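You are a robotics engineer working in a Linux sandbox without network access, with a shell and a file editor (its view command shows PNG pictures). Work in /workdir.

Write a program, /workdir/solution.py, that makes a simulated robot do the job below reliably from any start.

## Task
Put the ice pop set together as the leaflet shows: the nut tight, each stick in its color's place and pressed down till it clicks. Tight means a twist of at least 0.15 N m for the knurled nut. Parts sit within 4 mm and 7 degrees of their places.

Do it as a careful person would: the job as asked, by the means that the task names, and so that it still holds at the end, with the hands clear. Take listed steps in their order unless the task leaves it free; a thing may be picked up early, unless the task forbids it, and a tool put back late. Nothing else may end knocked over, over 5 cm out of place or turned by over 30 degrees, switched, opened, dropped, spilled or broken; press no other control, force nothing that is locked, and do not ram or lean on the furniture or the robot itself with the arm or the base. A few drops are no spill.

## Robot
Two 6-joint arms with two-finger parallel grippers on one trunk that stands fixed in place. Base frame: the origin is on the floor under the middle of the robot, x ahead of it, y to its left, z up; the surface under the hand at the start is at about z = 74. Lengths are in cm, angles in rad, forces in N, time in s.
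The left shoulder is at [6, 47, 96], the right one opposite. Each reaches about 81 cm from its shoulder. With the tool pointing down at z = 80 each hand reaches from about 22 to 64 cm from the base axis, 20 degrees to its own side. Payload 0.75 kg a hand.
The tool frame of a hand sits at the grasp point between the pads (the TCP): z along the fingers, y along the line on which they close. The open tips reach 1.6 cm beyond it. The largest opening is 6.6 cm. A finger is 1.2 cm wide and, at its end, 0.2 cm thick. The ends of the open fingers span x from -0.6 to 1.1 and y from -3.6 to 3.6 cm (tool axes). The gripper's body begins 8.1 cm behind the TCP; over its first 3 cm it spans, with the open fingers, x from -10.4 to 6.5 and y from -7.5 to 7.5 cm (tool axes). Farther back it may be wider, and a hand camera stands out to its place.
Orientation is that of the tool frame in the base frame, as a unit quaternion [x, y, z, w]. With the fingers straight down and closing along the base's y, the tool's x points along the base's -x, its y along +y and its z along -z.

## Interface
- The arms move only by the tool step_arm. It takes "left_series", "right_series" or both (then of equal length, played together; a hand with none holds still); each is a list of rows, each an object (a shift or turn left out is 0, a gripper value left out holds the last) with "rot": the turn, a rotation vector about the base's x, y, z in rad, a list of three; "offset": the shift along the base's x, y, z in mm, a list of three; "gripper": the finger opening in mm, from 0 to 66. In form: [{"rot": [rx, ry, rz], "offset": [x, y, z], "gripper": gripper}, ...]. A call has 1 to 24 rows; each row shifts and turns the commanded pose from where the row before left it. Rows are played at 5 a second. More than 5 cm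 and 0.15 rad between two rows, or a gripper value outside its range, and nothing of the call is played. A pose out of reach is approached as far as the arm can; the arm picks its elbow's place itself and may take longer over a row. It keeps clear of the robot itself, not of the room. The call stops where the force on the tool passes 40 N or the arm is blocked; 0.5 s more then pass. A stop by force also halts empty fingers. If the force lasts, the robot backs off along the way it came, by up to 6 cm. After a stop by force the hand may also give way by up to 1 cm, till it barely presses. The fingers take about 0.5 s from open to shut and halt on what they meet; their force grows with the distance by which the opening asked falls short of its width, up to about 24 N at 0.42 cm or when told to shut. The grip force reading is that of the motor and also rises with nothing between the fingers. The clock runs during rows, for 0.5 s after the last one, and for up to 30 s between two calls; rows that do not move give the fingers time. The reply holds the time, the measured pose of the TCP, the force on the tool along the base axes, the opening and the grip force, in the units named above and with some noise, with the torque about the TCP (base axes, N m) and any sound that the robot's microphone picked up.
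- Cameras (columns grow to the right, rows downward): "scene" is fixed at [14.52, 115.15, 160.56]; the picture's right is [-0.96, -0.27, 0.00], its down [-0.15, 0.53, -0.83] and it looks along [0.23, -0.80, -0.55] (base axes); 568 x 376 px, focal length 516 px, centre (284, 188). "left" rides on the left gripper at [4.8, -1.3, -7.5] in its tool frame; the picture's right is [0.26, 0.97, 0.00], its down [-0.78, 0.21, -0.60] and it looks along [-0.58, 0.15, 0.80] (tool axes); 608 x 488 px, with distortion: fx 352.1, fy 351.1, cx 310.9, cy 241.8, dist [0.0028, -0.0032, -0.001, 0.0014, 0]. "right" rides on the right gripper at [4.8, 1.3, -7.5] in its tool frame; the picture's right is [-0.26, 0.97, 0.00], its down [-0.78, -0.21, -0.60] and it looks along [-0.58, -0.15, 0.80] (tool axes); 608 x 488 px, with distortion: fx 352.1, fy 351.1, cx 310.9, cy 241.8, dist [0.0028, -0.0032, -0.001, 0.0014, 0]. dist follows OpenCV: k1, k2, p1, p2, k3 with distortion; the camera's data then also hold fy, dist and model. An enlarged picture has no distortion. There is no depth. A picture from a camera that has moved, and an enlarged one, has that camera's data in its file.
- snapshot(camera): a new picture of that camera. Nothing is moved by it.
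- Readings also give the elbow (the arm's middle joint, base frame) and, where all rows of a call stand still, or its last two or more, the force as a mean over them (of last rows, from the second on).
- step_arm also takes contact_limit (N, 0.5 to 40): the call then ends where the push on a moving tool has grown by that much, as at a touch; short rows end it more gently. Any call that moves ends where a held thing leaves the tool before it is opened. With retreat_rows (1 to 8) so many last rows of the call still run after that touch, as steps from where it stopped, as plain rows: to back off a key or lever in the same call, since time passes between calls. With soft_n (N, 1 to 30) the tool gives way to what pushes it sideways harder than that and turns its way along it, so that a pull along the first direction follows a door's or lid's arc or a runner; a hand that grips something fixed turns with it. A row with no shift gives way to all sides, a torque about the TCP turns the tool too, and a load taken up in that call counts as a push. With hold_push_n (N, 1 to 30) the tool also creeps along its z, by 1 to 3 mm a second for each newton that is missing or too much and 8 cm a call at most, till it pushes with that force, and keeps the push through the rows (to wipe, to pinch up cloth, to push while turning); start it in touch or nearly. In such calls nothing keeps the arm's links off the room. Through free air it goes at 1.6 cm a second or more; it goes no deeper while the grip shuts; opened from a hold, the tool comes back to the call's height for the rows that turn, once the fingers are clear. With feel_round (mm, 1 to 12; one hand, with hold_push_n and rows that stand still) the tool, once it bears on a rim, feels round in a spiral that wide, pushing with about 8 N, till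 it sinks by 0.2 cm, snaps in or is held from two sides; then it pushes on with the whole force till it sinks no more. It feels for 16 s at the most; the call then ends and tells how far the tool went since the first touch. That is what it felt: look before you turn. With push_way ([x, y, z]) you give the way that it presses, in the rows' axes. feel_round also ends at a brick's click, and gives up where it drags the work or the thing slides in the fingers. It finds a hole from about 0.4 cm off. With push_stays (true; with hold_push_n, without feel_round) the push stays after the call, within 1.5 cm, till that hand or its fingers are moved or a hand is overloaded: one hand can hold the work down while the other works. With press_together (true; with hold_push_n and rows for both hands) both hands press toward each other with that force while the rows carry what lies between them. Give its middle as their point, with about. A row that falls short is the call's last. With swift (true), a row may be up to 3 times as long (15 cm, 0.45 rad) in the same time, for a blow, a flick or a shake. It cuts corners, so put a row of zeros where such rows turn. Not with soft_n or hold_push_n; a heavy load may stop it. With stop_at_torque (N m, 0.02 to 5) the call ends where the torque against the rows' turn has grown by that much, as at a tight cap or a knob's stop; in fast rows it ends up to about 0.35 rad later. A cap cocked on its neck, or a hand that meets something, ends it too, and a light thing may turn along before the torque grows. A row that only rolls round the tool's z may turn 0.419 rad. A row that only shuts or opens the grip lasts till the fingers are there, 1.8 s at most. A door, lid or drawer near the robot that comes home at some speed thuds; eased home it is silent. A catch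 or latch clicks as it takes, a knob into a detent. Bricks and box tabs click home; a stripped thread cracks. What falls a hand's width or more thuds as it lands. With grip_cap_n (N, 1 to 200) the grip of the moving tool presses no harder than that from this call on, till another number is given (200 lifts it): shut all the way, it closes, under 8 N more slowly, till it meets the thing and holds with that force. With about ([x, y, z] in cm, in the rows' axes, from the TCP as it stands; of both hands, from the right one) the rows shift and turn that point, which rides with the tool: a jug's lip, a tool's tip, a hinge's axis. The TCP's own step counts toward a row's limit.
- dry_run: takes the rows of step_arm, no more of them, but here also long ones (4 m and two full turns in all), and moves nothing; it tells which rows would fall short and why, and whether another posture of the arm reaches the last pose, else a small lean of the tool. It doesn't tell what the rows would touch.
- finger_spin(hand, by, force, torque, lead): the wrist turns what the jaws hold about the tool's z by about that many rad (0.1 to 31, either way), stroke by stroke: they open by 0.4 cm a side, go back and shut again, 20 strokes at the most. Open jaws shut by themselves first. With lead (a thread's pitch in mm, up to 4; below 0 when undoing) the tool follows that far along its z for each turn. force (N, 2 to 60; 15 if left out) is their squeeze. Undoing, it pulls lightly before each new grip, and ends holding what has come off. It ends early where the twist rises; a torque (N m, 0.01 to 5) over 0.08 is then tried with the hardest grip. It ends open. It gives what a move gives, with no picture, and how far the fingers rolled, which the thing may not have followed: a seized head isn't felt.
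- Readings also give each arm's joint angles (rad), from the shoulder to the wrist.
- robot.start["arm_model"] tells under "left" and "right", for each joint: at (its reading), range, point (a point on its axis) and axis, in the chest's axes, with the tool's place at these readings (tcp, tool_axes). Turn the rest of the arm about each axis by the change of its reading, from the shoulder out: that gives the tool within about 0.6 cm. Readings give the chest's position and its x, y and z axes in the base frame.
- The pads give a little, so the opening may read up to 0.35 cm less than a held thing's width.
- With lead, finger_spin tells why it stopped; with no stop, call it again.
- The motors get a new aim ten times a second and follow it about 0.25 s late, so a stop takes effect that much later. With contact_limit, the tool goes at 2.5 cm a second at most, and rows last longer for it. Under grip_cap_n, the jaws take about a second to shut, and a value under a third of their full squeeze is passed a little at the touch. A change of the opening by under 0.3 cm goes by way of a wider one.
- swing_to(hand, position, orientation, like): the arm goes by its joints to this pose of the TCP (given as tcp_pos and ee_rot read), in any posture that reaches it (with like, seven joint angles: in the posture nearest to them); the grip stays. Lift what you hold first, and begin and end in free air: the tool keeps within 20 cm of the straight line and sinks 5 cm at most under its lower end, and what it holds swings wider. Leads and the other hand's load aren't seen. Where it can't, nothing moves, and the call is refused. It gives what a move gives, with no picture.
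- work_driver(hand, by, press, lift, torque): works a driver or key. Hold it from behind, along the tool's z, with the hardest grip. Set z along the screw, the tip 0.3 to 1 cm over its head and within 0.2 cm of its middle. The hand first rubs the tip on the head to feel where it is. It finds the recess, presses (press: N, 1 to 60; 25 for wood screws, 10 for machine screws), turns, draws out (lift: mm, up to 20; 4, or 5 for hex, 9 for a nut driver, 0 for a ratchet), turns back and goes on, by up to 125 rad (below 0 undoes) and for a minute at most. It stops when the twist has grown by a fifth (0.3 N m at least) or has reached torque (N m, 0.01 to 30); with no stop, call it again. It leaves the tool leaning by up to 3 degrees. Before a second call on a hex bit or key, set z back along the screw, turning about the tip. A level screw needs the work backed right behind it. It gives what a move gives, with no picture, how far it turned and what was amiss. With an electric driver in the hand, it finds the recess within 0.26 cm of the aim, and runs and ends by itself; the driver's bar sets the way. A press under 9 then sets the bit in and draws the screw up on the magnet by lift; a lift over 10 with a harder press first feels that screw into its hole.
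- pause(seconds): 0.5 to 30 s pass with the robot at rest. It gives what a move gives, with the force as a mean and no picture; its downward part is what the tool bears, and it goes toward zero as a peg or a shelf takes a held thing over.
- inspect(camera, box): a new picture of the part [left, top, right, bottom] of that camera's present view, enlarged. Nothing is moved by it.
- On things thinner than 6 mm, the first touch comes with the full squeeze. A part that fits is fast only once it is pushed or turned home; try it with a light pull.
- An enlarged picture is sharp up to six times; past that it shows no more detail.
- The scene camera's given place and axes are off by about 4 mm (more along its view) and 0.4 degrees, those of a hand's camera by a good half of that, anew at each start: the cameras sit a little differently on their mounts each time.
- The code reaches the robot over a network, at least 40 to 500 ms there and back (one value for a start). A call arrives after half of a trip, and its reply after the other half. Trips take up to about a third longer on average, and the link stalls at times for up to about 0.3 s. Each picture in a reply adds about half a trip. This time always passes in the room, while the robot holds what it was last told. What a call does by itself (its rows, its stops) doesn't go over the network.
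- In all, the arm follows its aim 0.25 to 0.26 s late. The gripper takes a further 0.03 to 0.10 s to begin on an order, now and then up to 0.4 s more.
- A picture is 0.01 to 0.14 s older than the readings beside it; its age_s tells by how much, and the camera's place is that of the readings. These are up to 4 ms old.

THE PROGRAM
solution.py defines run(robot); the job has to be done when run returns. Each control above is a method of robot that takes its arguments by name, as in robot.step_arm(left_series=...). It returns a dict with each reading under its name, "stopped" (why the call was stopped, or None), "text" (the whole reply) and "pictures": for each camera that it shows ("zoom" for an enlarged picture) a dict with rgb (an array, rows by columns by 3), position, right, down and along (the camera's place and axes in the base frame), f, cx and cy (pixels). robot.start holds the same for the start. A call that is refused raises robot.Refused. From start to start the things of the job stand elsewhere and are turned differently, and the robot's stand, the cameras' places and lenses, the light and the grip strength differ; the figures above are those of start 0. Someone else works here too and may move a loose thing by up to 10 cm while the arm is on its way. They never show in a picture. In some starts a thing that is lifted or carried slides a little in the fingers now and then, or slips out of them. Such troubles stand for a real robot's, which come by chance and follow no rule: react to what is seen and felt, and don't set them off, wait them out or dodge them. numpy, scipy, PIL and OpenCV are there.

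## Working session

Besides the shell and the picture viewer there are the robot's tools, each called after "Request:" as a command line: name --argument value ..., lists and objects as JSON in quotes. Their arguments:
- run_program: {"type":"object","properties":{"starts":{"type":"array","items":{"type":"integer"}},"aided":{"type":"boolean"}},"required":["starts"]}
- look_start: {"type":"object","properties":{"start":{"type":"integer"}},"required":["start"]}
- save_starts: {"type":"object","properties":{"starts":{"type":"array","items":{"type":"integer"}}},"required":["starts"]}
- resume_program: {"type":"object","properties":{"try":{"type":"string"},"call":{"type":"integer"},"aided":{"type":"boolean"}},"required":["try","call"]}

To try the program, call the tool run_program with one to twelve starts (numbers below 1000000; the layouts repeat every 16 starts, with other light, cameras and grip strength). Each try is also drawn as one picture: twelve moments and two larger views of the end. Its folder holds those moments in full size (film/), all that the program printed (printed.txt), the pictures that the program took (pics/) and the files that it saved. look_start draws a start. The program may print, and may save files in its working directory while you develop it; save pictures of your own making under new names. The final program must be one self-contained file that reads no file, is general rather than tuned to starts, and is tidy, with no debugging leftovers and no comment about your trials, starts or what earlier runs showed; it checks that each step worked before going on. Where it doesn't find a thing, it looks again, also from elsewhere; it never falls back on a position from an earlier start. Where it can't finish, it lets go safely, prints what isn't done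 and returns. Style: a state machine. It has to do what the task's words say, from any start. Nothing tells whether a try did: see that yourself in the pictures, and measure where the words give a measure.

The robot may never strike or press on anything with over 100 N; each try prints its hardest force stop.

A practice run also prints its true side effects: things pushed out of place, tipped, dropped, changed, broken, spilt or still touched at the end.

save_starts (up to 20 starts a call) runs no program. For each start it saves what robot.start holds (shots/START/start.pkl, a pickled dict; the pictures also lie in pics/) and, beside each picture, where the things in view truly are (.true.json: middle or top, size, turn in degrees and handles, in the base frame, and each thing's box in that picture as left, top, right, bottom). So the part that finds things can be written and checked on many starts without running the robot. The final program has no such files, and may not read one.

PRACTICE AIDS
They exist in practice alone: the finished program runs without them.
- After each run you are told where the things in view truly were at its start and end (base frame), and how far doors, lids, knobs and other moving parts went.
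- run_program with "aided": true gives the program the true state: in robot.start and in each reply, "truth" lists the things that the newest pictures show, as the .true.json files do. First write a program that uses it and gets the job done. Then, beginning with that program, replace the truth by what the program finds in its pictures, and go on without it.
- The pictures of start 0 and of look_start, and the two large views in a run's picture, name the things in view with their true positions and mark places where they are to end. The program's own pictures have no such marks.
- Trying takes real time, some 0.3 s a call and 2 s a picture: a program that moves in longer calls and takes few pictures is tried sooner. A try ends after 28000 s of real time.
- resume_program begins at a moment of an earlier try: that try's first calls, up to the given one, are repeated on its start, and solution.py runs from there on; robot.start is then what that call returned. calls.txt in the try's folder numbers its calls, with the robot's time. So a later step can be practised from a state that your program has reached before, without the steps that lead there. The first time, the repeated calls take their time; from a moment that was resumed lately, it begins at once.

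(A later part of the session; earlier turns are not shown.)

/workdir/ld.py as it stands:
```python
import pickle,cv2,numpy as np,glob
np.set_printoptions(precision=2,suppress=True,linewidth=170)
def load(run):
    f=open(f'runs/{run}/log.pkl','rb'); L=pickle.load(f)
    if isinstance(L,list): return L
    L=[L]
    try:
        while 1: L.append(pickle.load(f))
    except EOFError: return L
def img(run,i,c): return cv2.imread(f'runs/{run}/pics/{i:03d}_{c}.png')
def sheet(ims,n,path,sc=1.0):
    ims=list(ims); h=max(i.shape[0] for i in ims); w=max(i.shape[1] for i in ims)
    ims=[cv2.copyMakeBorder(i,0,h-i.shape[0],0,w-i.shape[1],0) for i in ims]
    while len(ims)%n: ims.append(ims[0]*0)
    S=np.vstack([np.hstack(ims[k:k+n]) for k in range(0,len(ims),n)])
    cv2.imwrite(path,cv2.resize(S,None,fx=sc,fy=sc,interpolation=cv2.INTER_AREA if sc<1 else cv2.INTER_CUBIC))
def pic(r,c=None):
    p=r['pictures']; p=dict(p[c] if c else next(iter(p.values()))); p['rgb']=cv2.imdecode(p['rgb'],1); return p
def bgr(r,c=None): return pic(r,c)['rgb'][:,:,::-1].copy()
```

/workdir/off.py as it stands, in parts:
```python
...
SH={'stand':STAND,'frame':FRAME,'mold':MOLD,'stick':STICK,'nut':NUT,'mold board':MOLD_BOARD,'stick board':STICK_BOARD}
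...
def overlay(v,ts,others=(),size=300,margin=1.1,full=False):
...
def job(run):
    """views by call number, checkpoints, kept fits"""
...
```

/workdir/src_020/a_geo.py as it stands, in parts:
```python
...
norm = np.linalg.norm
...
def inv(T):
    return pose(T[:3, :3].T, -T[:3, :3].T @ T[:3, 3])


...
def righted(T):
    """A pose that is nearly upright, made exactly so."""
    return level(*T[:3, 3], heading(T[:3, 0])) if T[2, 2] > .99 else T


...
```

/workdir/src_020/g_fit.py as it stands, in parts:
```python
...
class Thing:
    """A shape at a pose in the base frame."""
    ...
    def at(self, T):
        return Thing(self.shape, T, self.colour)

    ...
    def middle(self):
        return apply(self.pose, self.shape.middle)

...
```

Request:
run_program --starts '[18,20,23,24,29,16,21,28]'

```text
start 18: the program ran to its end; ended at 1745 s after 841 calls; force stops 0; side effects: none; picture: runs/020_start18/film.png
truly, at the start (base frame, cm): ice pop stand middle [52.3, 5.8, 78.3], turned -11.0 degrees; slotted frame middle [56.4, 34.0, 77.2], turned -90.0 degrees; ice pop mold middle [32.9, 26.5, 78.4], turned 180.0 degrees; ice pop mold middle [33.6, 38.0, 78.4], turned -36.0 degrees; ice pop mold middle [34.2, 4.5, 78.4], turned -144.0 degrees; ice pop mold middle [51.9, 53.8, 78.4], turned 91.0 degrees; ice pop mold middle [34.7, 18.9, 78.4], turned 115.0 degrees; knurled nut middle [62.9, -10.8, 74.8], turned -110.0 degrees; blue pop stick middle [41.1, -1.1, 76.8], turned -9.0 degrees; purple pop stick middle [41.7, -8.9, 75.8], turned 25.0 degrees; pink pop stick middle [42.4, -28.0, 77.3], turned 35.0 degrees; pink pop stick middle [42.4, -17.9, 76.3], turned 167.0 degrees; purple pop stick middle [52.5, -40.0, 76.8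], turned -24.0 degrees; blue pop stick middle [38.0, -23.8, 76.8], turned -64.0 degrees; mold drying board middle [49.6, 34.0, 75.5], turned -90.0 degrees; stick drying board middle [48.6, -22.0, 77.2], turned -90.0 degrees
truly, at the end (base frame, cm): ice pop stand middle [38.9, 64.2, 78.3], turned -90.0 degrees; slotted frame middle [38.9, 64.2, 82.4], turned 90.0 degrees; ice pop mold middle [35.4, 57.7, 80.1], turned -90.0 degrees; ice pop mold middle [35.4, 70.9, 80.1], turned 90.0 degrees; ice pop mold middle [42.6, 64.2, 80.1], turned 89.0 degrees; ice pop mold middle [42.6, 57.7, 80.1], turned 90.0 degrees; ice pop mold middle [35.4, 64.4, 80.1], turned 90.0 degrees; ice pop mold middle [42.6, 70.8, 80.1], turned -90.0 degrees; knurled nut middle [38.9, 64.2, 82.5], turned -52.0 degrees; blue pop stick middle [35.4, 57.7, 83.9], turned 89.0 degrees; purple pop stick middle [42.7, 64.1, 83.9], turned 89.0 degrees; pink pop stick middle [35.4, 70.9, 84.0], turned -89.0 degrees; pink pop stick middle [42.6, 57.6, 83.9], turned -90.0 degrees; purple pop stick middle [35.4, 64.4, 83.9], turned -90.0 degrees; blue pop stick middle [42.7, 70.8, 84.0], turned -90.0 degrees; purple t-shirt middle [43.9, -50.7, 77.1], its own corners (two of the hem, then the upper outer ends) [[38.3, -58.6, 74.2], [36.1, -41.2, 74.5], [43.0, -44.1, 74.1], [43.9, -52.9, 74.1]], the middle of its top edge [45.7, -43.2, 74.6], 19% lying open
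NUT: no loose nut can be taken
NUT: no loose nut can be taken
NUT: no loose nut can be taken
lacks []

start 20: the program ran to its end; ended at 1742 s after 938 calls; force stops 2, the hardest at 40 N; side effects: none; picture: runs/020_start20/film.png
truly, at the start (base frame, cm): ice pop stand middle [54.9, 0.3, 78.3], turned -85.0 degrees; slotted frame middle [56.4, 29.0, 77.2], turned -90.0 degrees; ice pop mold middle [40.5, 10.8, 78.4], turned 134.0 degrees; ice pop mold middle [36.1, 42.3, 78.4], turned -167.0 degrees; ice pop mold middle [34.6, -1.9, 78.4], turned -70.0 degrees; ice pop mold middle [46.9, 47.2, 78.4], turned -84.0 degrees; ice pop mold middle [33.4, 26.0, 78.4], turned -81.0 degrees; ice pop mold middle [41.5, 2.2, 78.4], turned 167.0 degrees; knurled nut middle [76.1, -30.9, 74.8], turned 118.0 degrees; blue pop stick middle [35.3, -27.2, 75.7], turned 92.0 degrees; purple pop stick middle [49.0, -44.4, 76.8], turned 62.0 degrees; pink pop stick middle [65.8, -32.3, 75.8], turned -112.0 degrees; pink pop stick middle [42.1, -19.5, 77.3], turned -134.0 degrees; purple pop stick middle [66.0, -25.0, 75.8], turned 114.0 degrees; blue pop stick middle [43.7, -28.4, 76.3], turned -151.0 degrees; stick drying board middle [48.6, -27.0, 77.2], turned -90.0 degrees
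truly, at the end (base frame, cm): ice pop stand middle [40.5, 66.3, 78.3], turned 88.0 degrees; slotted frame middle [40.5, 66.3, 82.4], turned 88.0 degrees; ice pop mold middle [37.2, 73.1, 80.1], turned -92.0 degrees; ice pop mold middle [36.7, 59.8, 80.1], turned -92.0 degrees; ice pop mold middle [44.4, 72.8, 80.1], turned 88.0 degrees; ice pop mold middle [44.2, 66.1, 80.1], turned 88.0 degrees; ice pop mold middle [36.9, 66.4, 80.1], turned 88.0 degrees; ice pop mold middle [43.9, 59.7, 80.1], turned -92.0 degrees; knurled nut middle [40.5, 66.3, 82.5], turned -8.0 degrees; blue pop stick middle [44.4, 72.9, 83.9], turned -91.0 degrees; purple pop stick middle [36.9, 66.5, 83.9], turned -92.0 degrees; pink pop stick middle [37.2, 73.2, 84.0], turned 88.0 degrees; pink pop stick middle [43.9, 59.7, 83.9], turned 88.0 degrees; purple pop stick middle [44.2, 66.0, 83.9], turned -91.0 degrees; blue pop stick middle [36.7, 59.8, 83.9], turned 89.0 degrees; purple t-shirt middle [43.9, -55.7, 77.0], its own corners (two of the hem, then the upper outer ends) [[38.3, -63.6, 74.2], [36.1, -46.2, 74.5], [43.1, -49.1, 74.1], [43.9, -57.9, 74.1]], the middle of its top edge [45.7, -48.4, 74.2], 19% lying open
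STICKS: stopped in row 1 (left hand): the force on the tool passed its limit at 40 N (the readings are from after the stop); the commanded pose is now the measured one
STICKS: stopped in row 7 (left hand): the force on the tool passed its limit at 40 N (the readings are from after the stop); the commanded pose is now the measured one
lacks []

start 23: the program ran to its end; ended at 1096 s after 625 calls; force stops 0; side effects: none; picture: runs/020_start23/film.png
truly, at the start (base frame, cm): ice pop stand middle [44.6, 5.9, 78.3], turned 117.0 degrees; slotted frame middle [51.4, 34.0, 77.2], turned -90.0 degrees; ice pop mold middle [28.5, 37.9, 78.4], turned -123.0 degrees; ice pop mold middle [28.2, 46.7, 78.4], turned -7.0 degrees; ice pop mold middle [27.1, 27.6, 75.5], turned 33.0 degrees; ice pop mold middle [35.5, 49.4, 78.4], turned -105.0 degrees; ice pop mold middle [40.6, 34.0, 78.9], turned -90.0 degrees; ice pop mold middle [60.4, 9.7, 78.4], turned -52.0 degrees; knurled nut middle [36.9, -14.6, 75.3], turned -15.0 degrees; blue pop stick middle [57.7, -28.0, 75.8], turned -83.0 degrees; purple pop stick middle [65.2, -22.9, 76.8], turned -1.0 degrees; pink pop stick middle [42.4, -40.0, 75.8], turned -59.0 degrees; pink pop stick middle [32.7, -29.9, 76.8], turned -67.0 degrees; purple pop stick middle [58.2, -16.1, 76.8], turned 91.0 degrees; blue pop stick middle [27.3, -11.8, 76.8], turned 100.0 degrees; stick drying board middle [43.6, -22.0, 77.2], turned -90.0 degrees
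truly, at the end (base frame, cm): ice pop stand middle [36.3, 68.9, 78.3], turned 88.0 degrees; slotted frame middle [36.3, 68.9, 82.4], turned 88.0 degrees; ice pop mold middle [39.5, 62.2, 80.1], turned -92.0 degrees; ice pop mold middle [32.9, 75.7, 80.1], turned 88.0 degrees; ice pop mold middle [32.8, 69.2, 80.1], turned 87.0 degrees; ice pop mold middle [32.5, 62.4, 80.1], turned -91.0 degrees; ice pop mold middle [40.1, 75.3, 80.1], turned 88.0 degrees; ice pop mold middle [40.0, 68.8, 80.1], turned 88.0 degrees; knurled nut middle [36.3, 68.9, 82.5], turned -75.0 degrees; blue pop stick middle [32.5, 62.5, 83.9], turned 88.0 degrees; purple pop stick middle [40.0, 68.7, 83.9], turned -92.0 degrees; pink pop stick middle [32.9, 75.6, 83.9], turned -92.0 degrees; pink pop stick middle [39.6, 62.2, 83.9], turned -92.0 degrees; purple pop stick middle [32.8, 69.1, 83.9], turned -92.0 degrees; blue pop stick middle [40.1, 75.4, 83.9], turned -92.0 degrees; purple t-shirt middle [38.9, -50.7, 77.1], its own corners (two of the hem, then the upper outer ends) [[33.3, -58.6, 74.2], [31.1, -41.2, 74.5], [38.0, -44.1, 74.1], [38.9, -52.9, 74.1]], the middle of its top edge [40.7, -43.2, 74.6], 19% lying open
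lacks []

start 24: the program ran to its end; ended at 1341 s after 763 calls; force stops 0; side effects: none; picture: runs/020_start24/film.png
truly, at the start (base frame, cm): ice pop stand middle [52.6, 5.5, 78.3], turned -90.0 degrees; slotted frame middle [56.4, 34.0, 77.2], turned -90.0 degrees; ice pop mold middle [36.0, 18.6, 78.4], turned 2.0 degrees; ice pop mold middle [34.2, 32.5, 78.4], turned -96.0 degrees; ice pop mold middle [40.1, 12.5, 78.4], turned -95.0 degrees; ice pop mold middle [41.0, 50.8, 75.5], turned -7.0 degrees; ice pop mold middle [49.0, 51.9, 78.4], turned 66.0 degrees; ice pop mold middle [42.4, -0.1, 78.4], turned 104.0 degrees; knurled nut middle [34.2, -11.4, 74.8], turned 109.0 degrees; blue pop stick middle [65.3, -33.8, 75.8], turned -100.0 degrees; purple pop stick middle [45.8, -40.7, 75.9], turned -16.0 degrees; pink pop stick middle [38.3, -30.9, 76.8], turned -180.0 degrees; pink pop stick middle [61.5, -1.1, 76.7], turned -168.0 degrees; purple pop stick middle [68.5, -20.3, 76.8], turned -38.0 degrees; blue pop stick middle [44.0, -24.1, 77.3], turned -26.0 degrees; stick drying board middle [48.6, -22.0, 77.2], turned -90.0 degrees
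truly, at the end (base frame, cm): ice pop stand middle [37.4, 76.7, 78.2], turned -3.0 degrees; slotted frame middle [37.3, 76.7, 82.3], turned -2.0 degrees; ice pop mold middle [44.2, 80.2, 80.1], turned -3.0 degrees; ice pop mold middle [37.6, 80.4, 80.0], turned -2.0 degrees; ice pop mold middle [30.7, 73.4, 79.9], turned -3.0 degrees; ice pop mold middle [37.1, 73.1, 80.0], turned -2.0 degrees; ice pop mold middle [31.0, 80.7, 79.9], turned -2.0 degrees; ice pop mold middle [43.9, 73.0, 80.1], turned 178.0 degrees; knurled nut middle [37.3, 76.7, 82.4], turned 172.0 degrees; blue pop stick middle [43.9, 72.9, 83.9], turned -2.0 degrees; purple pop stick middle [37.0, 73.1, 83.9], turned -2.0 degrees; pink pop stick middle [44.2, 80.1, 83.9], turned -3.0 degrees; pink pop stick middle [30.6, 73.3, 83.8], turned -3.0 degrees; purple pop stick middle [37.5, 80.4, 83.8], turned -2.0 degrees; blue pop stick middle [31.1, 80.7, 83.7], turned -2.0 degrees; purple t-shirt middle [43.9, -50.7, 77.0], its own corners (two of the hem, then the upper outer ends) [[38.3, -58.6, 74.2], [36.2, -41.1, 74.5], [43.1, -44.1, 74.1], [43.9, -52.9, 74.1]], the middle of its top edge [45.9, -43.0, 74.5], 19% lying open
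MOLDS: the mold does not go into its slot
RECOVER: the mold did not stay where it was put
lacks []

start 29: the program ran to its end; ended at 1308 s after 779 calls; force stops 0; side effects: none; picture: runs/020_start29/film.png
truly, at the start (base frame, cm): ice pop stand middle [40.1, 6.6, 78.3], turned -107.0 degrees; slotted frame middle [51.4, 34.0, 77.2], turned -90.0 degrees; ice pop mold middle [28.4, 39.1, 78.4], turned 78.0 degrees; ice pop mold middle [34.6, 34.0, 78.9], turned -90.0 degrees; ice pop mold middle [28.6, 23.6, 78.4], turned 16.0 degrees; ice pop mold middle [34.8, 51.2, 78.4], turned 63.0 degrees; ice pop mold middle [40.6, 34.0, 78.9], turned -90.0 degrees; ice pop mold middle [59.7, 9.9, 78.4], turned 136.0 degrees; knurled nut middle [32.3, -19.8, 74.8], turned 147.0 degrees; blue pop stick middle [58.6, -7.5, 76.8], turned 90.0 degrees; purple pop stick middle [59.9, 0.3, 76.8], turned -22.0 degrees; pink pop stick middle [36.7, -41.0, 75.6], turned 67.0 degrees; pink pop stick middle [68.2, -22.1, 76.8], turned -6.0 degrees; purple pop stick middle [35.6, -23.7, 76.4], turned -88.0 degrees; blue pop stick middle [35.2, -6.6, 76.7], turned 102.0 degrees; stick drying board middle [44.1, -20.3, 77.2], turned -88.0 degrees
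truly, at the end (base frame, cm): ice pop stand middle [36.6, 70.7, 78.3], turned -91.0 degrees; slotted frame middle [36.6, 70.7, 82.4], turned 89.0 degrees; ice pop mold middle [32.9, 70.7, 80.1], turned -90.0 degrees; ice pop mold middle [32.9, 64.1, 80.1], turned 89.0 degrees; ice pop mold middle [40.2, 77.3, 80.1], turned 89.0 degrees; ice pop mold middle [33.0, 77.2, 80.1], turned 89.0 degrees; ice pop mold middle [40.2, 64.1, 80.1], turned 89.0 degrees; ice pop mold middle [40.1, 70.6, 80.1], turned -91.0 degrees; knurled nut middle [36.6, 70.7, 82.5], turned 110.0 degrees; blue pop stick middle [33.0, 64.1, 83.9], turned -90.0 degrees; purple pop stick middle [40.1, 70.5, 83.9], turned 89.0 degrees; pink pop stick middle [33.0, 77.2, 83.9], turned -91.0 degrees; pink pop stick middle [40.2, 64.2, 83.9], turned -92.0 degrees; purple pop stick middle [33.0, 70.8, 83.9], turned -90.0 degrees; blue pop stick middle [40.2, 77.4, 83.9], turned -91.0 degrees; purple t-shirt middle [38.9, -50.7, 77.0], its own corners (two of the hem, then the upper outer ends) [[33.3, -58.6, 74.2], [31.1, -41.2, 74.5], [38.1, -44.1, 74.1], [38.9, -52.9, 74.1]], the middle of its top edge [40.7, -43.5, 74.2], 19% lying open
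MOLDS: the mold does not go into its slot
lacks []

start 16: the program ran to its end; ended at 1597 s after 877 calls; force stops 0; side effects: none; picture: runs/020_start16/film.png
truly, at the start (base frame, cm): ice pop stand middle [52.6, 3.7, 78.3], turned -94.0 degrees; slotted frame middle [61.4, 29.0, 77.2], turned -90.0 degrees; ice pop mold middle [37.9, 22.9, 78.4], turned 29.0 degrees; ice pop mold middle [38.5, 36.4, 78.4], turned -153.0 degrees; ice pop mold middle [40.3, 11.2, 78.4], turned -59.0 degrees; ice pop mold middle [45.8, 46.6, 78.4], turned -64.0 degrees; ice pop mold middle [40.8, -1.7, 78.4], turned 83.0 degrees; ice pop mold middle [58.5, 45.0, 78.4], turned -137.0 degrees; knurled nut middle [38.4, -17.9, 74.8], turned 76.0 degrees; blue pop stick middle [70.7, -29.2, 76.8], turned -59.0 degrees; purple pop stick middle [69.0, -7.6, 76.2], turned 130.0 degrees; pink pop stick middle [35.5, -24.1, 75.8], turned -159.0 degrees; pink pop stick middle [38.5, -13.4, 76.8], turned -122.0 degrees; purple pop stick middle [37.5, -36.4, 76.8], turned -90.0 degrees; blue pop stick middle [65.6, -37.7, 76.8], turned -129.0 degrees; mold drying board middle [54.6, 29.0, 75.5], turned -90.0 degrees
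truly, at the end (base frame, cm): ice pop stand middle [43.5, 64.5, 78.3], turned 52.0 degrees; slotted frame middle [43.5, 64.5, 82.4], turned 52.0 degrees; ice pop mold middle [46.4, 62.2, 80.1], turned 52.0 degrees; ice pop mold middle [50.5, 67.6, 80.1], turned -127.0 degrees; ice pop mold middle [44.8, 72.0, 80.1], turned 52.0 degrees; ice pop mold middle [42.3, 57.0, 80.1], turned 52.0 degrees; ice pop mold middle [40.8, 66.7, 80.1], turned -128.0 degrees; ice pop mold middle [36.8, 61.5, 80.1], turned -128.0 degrees; knurled nut middle [43.5, 64.5, 82.5], turned 157.0 degrees; blue pop stick middle [50.5, 67.6, 83.9], turned 53.0 degrees; purple pop stick middle [46.4, 62.1, 83.9], turned 52.0 degrees; pink pop stick middle [42.3, 57.0, 83.9], turned -127.0 degrees; pink pop stick middle [44.8, 72.0, 83.9], turned 52.0 degrees; purple pop stick middle [40.8, 66.8, 83.9], turned 52.0 degrees; blue pop stick middle [36.8, 61.5, 83.9], turned 52.0 degrees; purple t-shirt middle [48.9, -55.7, 77.1], its own corners (two of the hem, then the upper outer ends) [[43.3, -63.6, 74.2], [41.2, -46.2, 74.5], [48.0, -49.1, 74.1], [48.9, -57.8, 74.1]], the middle of its top edge [50.7, -48.2, 74.6], 19% lying open
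STAND: stopped in row 12 (left hand): the held thing left the tool; the commanded pose is now the measured one
STICKS: stopped in row 22 (right hand): the held thing left the tool; the commanded pose is now the measured one
lacks []

start 21: the program ran to its end; ended at 1163 s after 637 calls; force stops 0; side effects: none; picture: runs/020_start21/film.png
truly, at the start (base frame, cm): ice pop stand middle [48.1, -8.3, 78.3], turned -93.0 degrees; slotted frame middle [51.4, 19.0, 77.2], turned -90.0 degrees; ice pop mold middle [27.7, 33.1, 78.4], turned 26.0 degrees; ice pop mold middle [27.7, -0.3, 78.4], turned -90.0 degrees; ice pop mold middle [29.0, 17.2, 78.4], turned -2.0 degrees; ice pop mold middle [40.6, 26.2, 78.9], turned -90.0 degrees; ice pop mold middle [42.5, 37.8, 78.4], turned 150.0 degrees; ice pop mold middle [36.4, 1.2, 78.4], turned 119.0 degrees; knurled nut middle [57.2, -37.5, 74.8], turned -27.0 degrees; blue pop stick middle [39.7, -35.2, 77.3], turned -62.0 degrees; purple pop stick middle [56.4, -13.5, 76.8], turned -109.0 degrees; pink pop stick middle [27.9, -41.8, 76.8], turned -95.0 degrees; pink pop stick middle [32.3, -23.3, 76.8], turned -102.0 degrees; purple pop stick middle [39.7, -21.1, 75.8], turned 16.0 degrees; blue pop stick middle [42.4, -52.8, 75.8], turned -129.0 degrees; mold drying board middle [44.6, 19.0, 75.5], turned -90.0 degrees
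truly, at the end (base frame, cm): ice pop stand middle [40.3, 66.8, 78.3], turned 103.0 degrees; slotted frame middle [40.4, 66.8, 82.4], turned 103.0 degrees; ice pop mold middle [43.9, 67.6, 80.1], turned 103.0 degrees; ice pop mold middle [38.4, 59.6, 80.1], turned 103.0 degrees; ice pop mold middle [45.4, 61.3, 80.1], turned 103.0 degrees; ice pop mold middle [36.9, 65.9, 80.1], turned 103.0 degrees; ice pop mold middle [42.5, 74.0, 80.1], turned -77.0 degrees; ice pop mold middle [35.5, 72.5, 80.1], turned -77.0 degrees; knurled nut middle [40.3, 66.8, 82.5], turned 63.0 degrees; blue pop stick middle [38.4, 59.6, 83.9], turned 103.0 degrees; purple pop stick middle [43.9, 67.6, 83.9], turned 103.0 degrees; pink pop stick middle [45.4, 61.2, 83.9], turned -77.0 degrees; pink pop stick middle [35.5, 72.5, 83.9], turned 103.0 degrees; purple pop stick middle [37.0, 65.9, 83.9], turned 103.0 degrees; blue pop stick middle [42.5, 74.1, 83.9], turned -77.0 degrees; purple t-shirt middle [38.9, -65.7, 77.1], its own corners (two of the hem, then the upper outer ends) [[33.3, -73.6, 74.2], [31.1, -56.2, 74.5], [38.0, -59.1, 74.1], [38.9, -67.9, 74.1]], the middle of its top edge [40.6, -58.3, 74.6], 19% lying open
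lacks []

start 28: the program ran to its end; ended at 1204 s after 721 calls; force stops 0; side effects: none; picture: runs/020_start28/film.png
truly, at the start (base frame, cm): ice pop stand middle [56.2, 14.3, 78.3], turned -125.0 degrees; slotted frame middle [56.4, 44.0, 77.2], turned -90.0 degrees; ice pop mold middle [45.0, 61.2, 75.5], turned 18.0 degrees; ice pop mold middle [33.8, 38.7, 78.4], turned -64.0 degrees; ice pop mold middle [35.6, 63.9, 78.4], turned -171.0 degrees; ice pop mold middle [37.7, 21.2, 78.4], turned -30.0 degrees; ice pop mold middle [32.3, 30.4, 78.4], turned -74.0 degrees; ice pop mold middle [32.7, 49.2, 78.4], turned -92.0 degrees; knurled nut middle [38.5, -23.8, 74.8], turned 174.0 degrees; blue pop stick middle [36.0, 10.2, 76.8], turned 116.0 degrees; purple pop stick middle [32.1, -2.9, 76.8], turned -91.0 degrees; pink pop stick middle [45.6, -11.2, 76.3], turned 106.0 degrees; pink pop stick middle [68.4, -24.8, 76.8], turned -14.0 degrees; purple pop stick middle [51.4, -23.3, 80.3], turned -135.0 degrees; blue pop stick middle [67.9, -10.9, 76.8], turned 28.0 degrees; stick drying board middle [48.6, -12.0, 77.2], turned -90.0 degrees
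truly, at the end (base frame, cm): ice pop stand middle [43.6, 74.3, 78.3], turned 2.0 degrees; slotted frame middle [43.7, 74.2, 82.4], turned -178.0 degrees; ice pop mold middle [43.5, 77.9, 80.1], turned 2.0 degrees; ice pop mold middle [37.1, 77.7, 80.1], turned 1.0 degrees; ice pop mold middle [50.1, 78.1, 80.1], turned -178.0 degrees; ice pop mold middle [50.3, 70.9, 80.1], turned 2.0 degrees; ice pop mold middle [37.3, 70.5, 80.1], turned 1.0 degrees; ice pop mold middle [43.8, 70.7, 80.1], turned -180.0 degrees; knurled nut middle [43.6, 74.3, 82.5], turned -75.0 degrees; blue pop stick middle [50.3, 70.9, 83.9], turned -178.0 degrees; purple pop stick middle [43.8, 70.7, 83.9], turned 2.0 degrees; pink pop stick middle [50.1, 78.1, 83.9], turned -178.0 degrees; pink pop stick middle [37.3, 70.5, 83.9], turned -179.0 degrees; purple pop stick middle [43.5, 77.9, 83.9], turned 1.0 degrees; blue pop stick middle [37.0, 77.7, 83.9], turned 1.0 degrees; purple t-shirt middle [43.9, -40.7, 77.1], its own corners (two of the hem, then the upper outer ends) [[38.3, -48.6, 74.2], [36.1, -31.2, 74.5], [43.0, -34.1, 74.1], [43.9, -42.9, 74.1]], the middle of its top edge [45.6, -33.3, 74.6], 19% lying open
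MOLDS: the mold is not where it was
lacks []
```

```bash
cd /workdir; for s in 24 29 20; do echo == $s; grep -B22 -A2 TROUBLE runs/020_start$s/trace.txt | cut -c1-170; done
```

```text
== 24
[393] grip mold neck 2.50 2.48 [ 0.16  0.17 -0.16 -0.05 -0.03 -0.11]
[395] load mold 0.60 27.92 [-0.74  0.    0.43 -0.04  0.1  -0.04] 2.48
[398] load mold 0.66 27.91 [0.21 0.15 0.47 0.09 0.02 0.02] 2.48
[398] locate frame 0.75 34.31 [-0.   -0.04 -0.09 -0.04  0.02 -0.02]
[400] sink mold 4.50 [-0.03 -0.04  4.55]
[401] sink mold 2.00 [-0.04 -0.01  2.13]
[404] sink mold -0.10 [ 0.1   0.07 -0.04]
[407] locate mold 0.68 36.37 [ 0.06 -0.05  0.67 -0.   -0.14 -0.01]
[407] STATE MOLDS clock 703.40 cpu 93.60 MB 425
[407] seize mold [40.98 50.51 75.44] left neck 4.50 tilt 44.87 then 40.00 cost 2.33 [0.  0.  3.5]
[409] locate mold 0.68 43.37 [ 0.16 -0.07 -0.13 -0.04 -0.11  0.01]
[414] grip mold neck 4.50 4.49 [-0.14  0.3  -0.04 -0.02 -0.08 -0.08]
[416] load mold 0.71 20.41 [ 0.45  1.51 -1.01  0.17 -0.02  0.05] 4.49
[419] load mold 0.87 20.34 [-1.3   5.01 -0.04  0.5   0.13  0.51] 4.49
[419] locate frame 0.75 11.48 [ 0.01 -0.04  0.68  0.05 -0.16  0.01]
[421] sink mold 4.50 [ 0.02 -0.16  5.55]
[423] load mold 0.88 20.92 [ 0.47  0.24 -0.2   0.07  0.02  0.07] 4.49
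[423] locate frame 0.78 17.68 [ 0.02 -0.07 -0.08  0.01 -0.01 -0.04]
[425] sink mold 4.50 [-0.1  -0.04  5.61]
[427] load mold 0.88 20.68 [-0.3  -0.17 -0.25  0.06  0.02 -0.1 ] 4.49
[427] locate frame 0.81 18.06 [ 0.03 -0.07 -0.03  0.02  0.02 -0.  ]
[429] sink mold 4.50 [ 0.03 -0.31  5.53]
[429] TROUBLE the mold does not go into its slot
[429] STATE RECOVER clock 745.00 cpu 94.32 MB 425
[432] load mold 0.85 20.68 [-0.63  0.47  0.41  0.    0.05  0.12] 4.48
[434] sink mold 0.90 [-0.16  0.03  1.03]
[435] sink mold -0.15 [-0.05  0.09  0.04]
[442] again mold 0.19 [ -1.84 -20.28 -14.27   2.53  -0.09  -0.54]
[442] TROUBLE the mold did not stay where it was put
[442] STATE RECOVER clock 769.20 cpu 95.36 MB 425
[445] STATE SURVEY clock 775.50 cpu 95.43 MB 425
== 29
[371] grip mold neck 2.50 2.49 [ 0.18  0.01  0.12  0.11 -0.09  0.05]
[373] load mold 0.64 29.33 [ 0.47  0.27  0.21  0.02  0.02 -0.1 ] 2.49
[376] load mold 0.68 28.81 [-0.01  0.33 -0.45  0.04 -0.09  0.09] 2.49
[376] locate frame 0.79 32.39 [ 0.05 -0.06  0.3  -0.06 -0.06  0.  ]
[378] sink mold 4.50 [0.1  0.1  4.38]
[379] sink mold 2.00 [ 0.19 -0.02  1.93]
[381] sink mold -0.10 [ 0.15  0.04 -0.12]
[384] locate mold 0.56 36.89 [ 0.   -0.01  6.98  0.06  0.08 -0.02]
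[384] STATE MOLDS clock 645.30 cpu 73.31 MB 446
[384] seize mold [59.6   9.89 78.41] left neck 2.50 tilt 19.95 then 20.00 cost 0.96 [0.  0.  3.5]
[386] locate mold 0.72 40.66 [-0.15  0.02 -0.24  0.03  0.02  0.  ]
[392] grip mold neck 2.50 2.47 [-0.68 -0.07  0.31  0.04 -0.18 -0.12]
[394] load mold 0.72 29.92 [ 0.44  0.68 -0.67  0.05 -0.05  0.05] 2.47
[397] load mold 0.67 30.04 [-0.19  0.02 -0.38  0.01  0.03 -0.02] 2.47
[397] locate frame 0.59 14.11 [ 0.02  0.07 -0.68  0.19  0.76  0.03]
[399] sink mold 4.50 [0.59 0.32 5.81]
[401] load mold 0.66 30.09 [-1.22  0.06  0.41  0.04  0.18  0.06] 2.48
[401] locate frame 0.64 13.70 [-0.02 -0.01  0.57 -0.01  0.34  0.  ]
[403] sink mold 4.50 [0.47 0.56 5.77]
[405] load mold 0.67 30.55 [-0.28  0.39  0.29  0.    0.03 -0.03] 2.49
[405] locate frame 0.54 11.02 [ 0.   -0.03 -0.37 -0.01  0.33 -0.01]
[407] sink mold 4.50 [0.45 0.53 5.81]
[407] TROUBLE the mold does not go into its slot
[407] STATE RECOVER clock 684.10 cpu 73.99 MB 446
[410] load mold 0.73 30.07 [ 0.04  0.54 -0.05  0.04  0.01 -0.07] 2.49
== 20
[586] grip stick handle 1.16 1.14 [-0.1  -0.12  0.8   0.03 -0.12  0.14]
[589] load stick 0.74 9.30 [-1.42 -1.43  0.56 -0.02  0.1   0.13] 1.10
[592] load stick 0.73 9.31 [ 0.23  1.19 -0.16 -0.01 -0.06  0.09] 1.10
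[592] locate frame 0.75 15.95 [-0.06  0.05  0.07 -0.06 -0.09  0.02]
[599] step_arm >> heard: snap
[599] press True [-0.26 -0.   -0.26  0.04 -0.07 -0.04] [-0.1, 1.3, 9.0]
[602] STATE STICKS clock 1108.40 cpu 100.24 MB 434
[602] seize stick blue [ 43.71 -28.28  76.25] right rim 0.83 tilt 31.49 then 40.00 cost 6.68 [0.  0.  3.5]
[605] locate stick blue 0.74 28.25 [ 0.01  0.   -0.23  0.03  0.    0.01]
[608] grip stick rim 0.83 0.78 [-0.23  0.13  0.16 -0.09 -0.11 -0.02]
[610] load stick 0.79 25.26 [-0.35  2.25 -0.58 -0.03 -0.08  0.03] 0.78
[612] load stick 0.69 25.27 [-0.39 -0.17 -0.18  0.05  0.03  0.02] 0.78
[615] meet 0.73 [ 0.9  -0.75  1.28  0.18  0.22  0.18]
[620] grip stick handle 1.16 1.09 [-0.22 -0.07  0.21 -0.21 -0.12 -0.21]
[623] load stick 0.72 9.31 [ 0.06 -1.47 -0.18 -0.06 -0.04 -0.03] 1.08
[627] load stick 0.67 9.21 [ 1.62  0.07  0.49  0.06  0.03 -0.03] 1.08
[627] locate frame 0.76 10.47 [ 0.07  0.01 -0.36 -0.05  0.05 -0.02]
[632] press False [ 0.29 -0.82 -0.61  0.28  0.05  0.3 ] [-2.9, -2.3, 16.4]
[633] press False [ 0.36 -0.98 -0.73  0.31  0.06  0.25] [-6.8, -3.3, 24.4]
[634] press False [ 0.37 -1.23 -0.65  0.31  0.14  0.18] [-9.7, -3.4, 31.9]
[635] press False [ 0.68 -1.66 -0.6   0.36  0.16  0.22] [-10.4, -2.6, 30.9]
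[636] step_arm >> stopped in row 1 (left hand): the force on the tool passed its limit at 40 N (the readings are from after the stop); the commanded pose is now the measu
[636] TROUBLE stopped in row 1 (left hand): the force on the tool passed its limit at 40 N (the readings are from after the stop); the commanded pose is now the measured 
[636] STATE RECOVER clock 1178.60 cpu 101.39 MB 434
[648] load stick 0.65 8.98 [ 0.16 -5.2  -0.1  -0.1  -0.05 -0.11] 1.08
--
[661] STATE SURVEY clock 1233.80 cpu 102.73 MB 434
[743] set 0.59 [-0.07  0.13 -0.06  0.15  0.08 -0.05]
[743] things 17
[743] STATE STAND clock 1371.50 cpu 111.20 MB 434
[743] STATE FRAME clock 1371.50 cpu 111.22 MB 434
[743] STATE NUT clock 1371.50 cpu 111.24 MB 434
[743] STATE MOLDS clock 1371.50 cpu 111.27 MB 434
[743] STATE STICKS clock 1371.50 cpu 111.29 MB 434
[743] seize stick blue [41.15 -7.28 76.11] right blade 0.30 tilt 7.23 then 50.00 cost 0.96 [0.  0.  3.5]
[745] locate stick blue 0.79 15.06 [ 0.06  0.09 -0.79  0.04  0.    0.01]
[750] grip stick blade 0.30 0.17 [ 0.11  0.04 -0.11 -0.06 -0.03  0.  ]
[752] load stick 0.77 8.58 [ 0.25 -0.16 -0.04  0.12 -0.08 -0.05] 0.17
[754] load stick 0.80 8.08 [-0.12  0.    0.07 -0.06  0.02  0.06] 0.17
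[756] meet 0.80 [ 1.16 -0.2  -0.27 -0.06  0.06 -0.11]
[759] grip stick handle 1.16 1.09 [ 0.09 -0.16  0.2   0.05 -0.02  0.  ]
[762] load stick 0.70 8.85 [ 0.56 -2.29 -0.11  0.05 -0.03  0.16] 1.09
[765] load stick 0.71 9.42 [ 1.02  0.55 -0.    0.01  0.03  0.09] 1.09
[765] locate frame 0.72 12.53 [ 0.03 -0.02  0.22 -0.11  0.02  0.  ]
[768] press False [ 0.31 -0.88 -0.04  0.34 -0.    0.35] [-5.0, -2.6, 19.9]
[769] press False [ 0.38 -1.04 -0.2   0.34 -0.    0.25] [-6.8, -3.6, 26.7]
[770] press False [ 0.45 -1.2  -0.43  0.37  0.01  0.2 ] [-10.2, -3.6, 35.4]
[771] step_arm >> stopped in row 7 (left hand): the force on the tool passed its limit at 40 N (the readings are from after the stop); the commanded pose is now the measu
[771] TROUBLE stopped in row 7 (left hand): the force on the tool passed its limit at 40 N (the readings are from after the stop); the commanded pose is now the measured 
[771] STATE RECOVER clock 1431.00 cpu 112.66 MB 434
[782] load stick 0.70 8.72 [-0.27 -9.97  0.51 -0.17 -0.01 -0.28] 1.09
```

```bash
cd /workdir; export OMP_NUM_THREADS=1; cat > t39.py <<'E'
# overlay of the set (as located) and load at given run:call
from off import *
def state_at(g,V,P,K,c):
    k0=max(k for k in P if k<c); p=P[k0]
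    ts=[Thing(SH[n],T,col) for n,T,col in p['things']]
    fr=[t for t in ts if t.name=='frame'][0]
    parts=[t for t in ts if norm((t.middle-fr.middle)[:2])<10 and t.middle[2]>78]
    loc=[x[0] for i,w,x in K if k0<i<=c and w=='locate' and x[0].name=='frame']
    old=[t.at(t.pose) for t in parts]
    if loc:
        D=righted(loc[-1].pose)@inv(fr.pose)
        for t in parts: t.pose=D@t.pose
    load=[x[0] for i,w,x in K if i==c and w=='load']
    return parts,load,old
if __name__=='__main__':
  ims=[]; last=None
  for a in sys.argv[1:]:
    run,c=a.split(':'); c=int(c)
    if run!=last: g,V,P,K=job(run); last=run
    parts,load,old=state_at(g,V,P,K,c)
    ims.append(overlay(V[c],parts+load,full=1.2))
  sheet(ims,2,'v/a.png')
E
python t39.py 020_start24:427 020_start29:397 020_start20:627 020_start20:765
```

```text
(no output)
```

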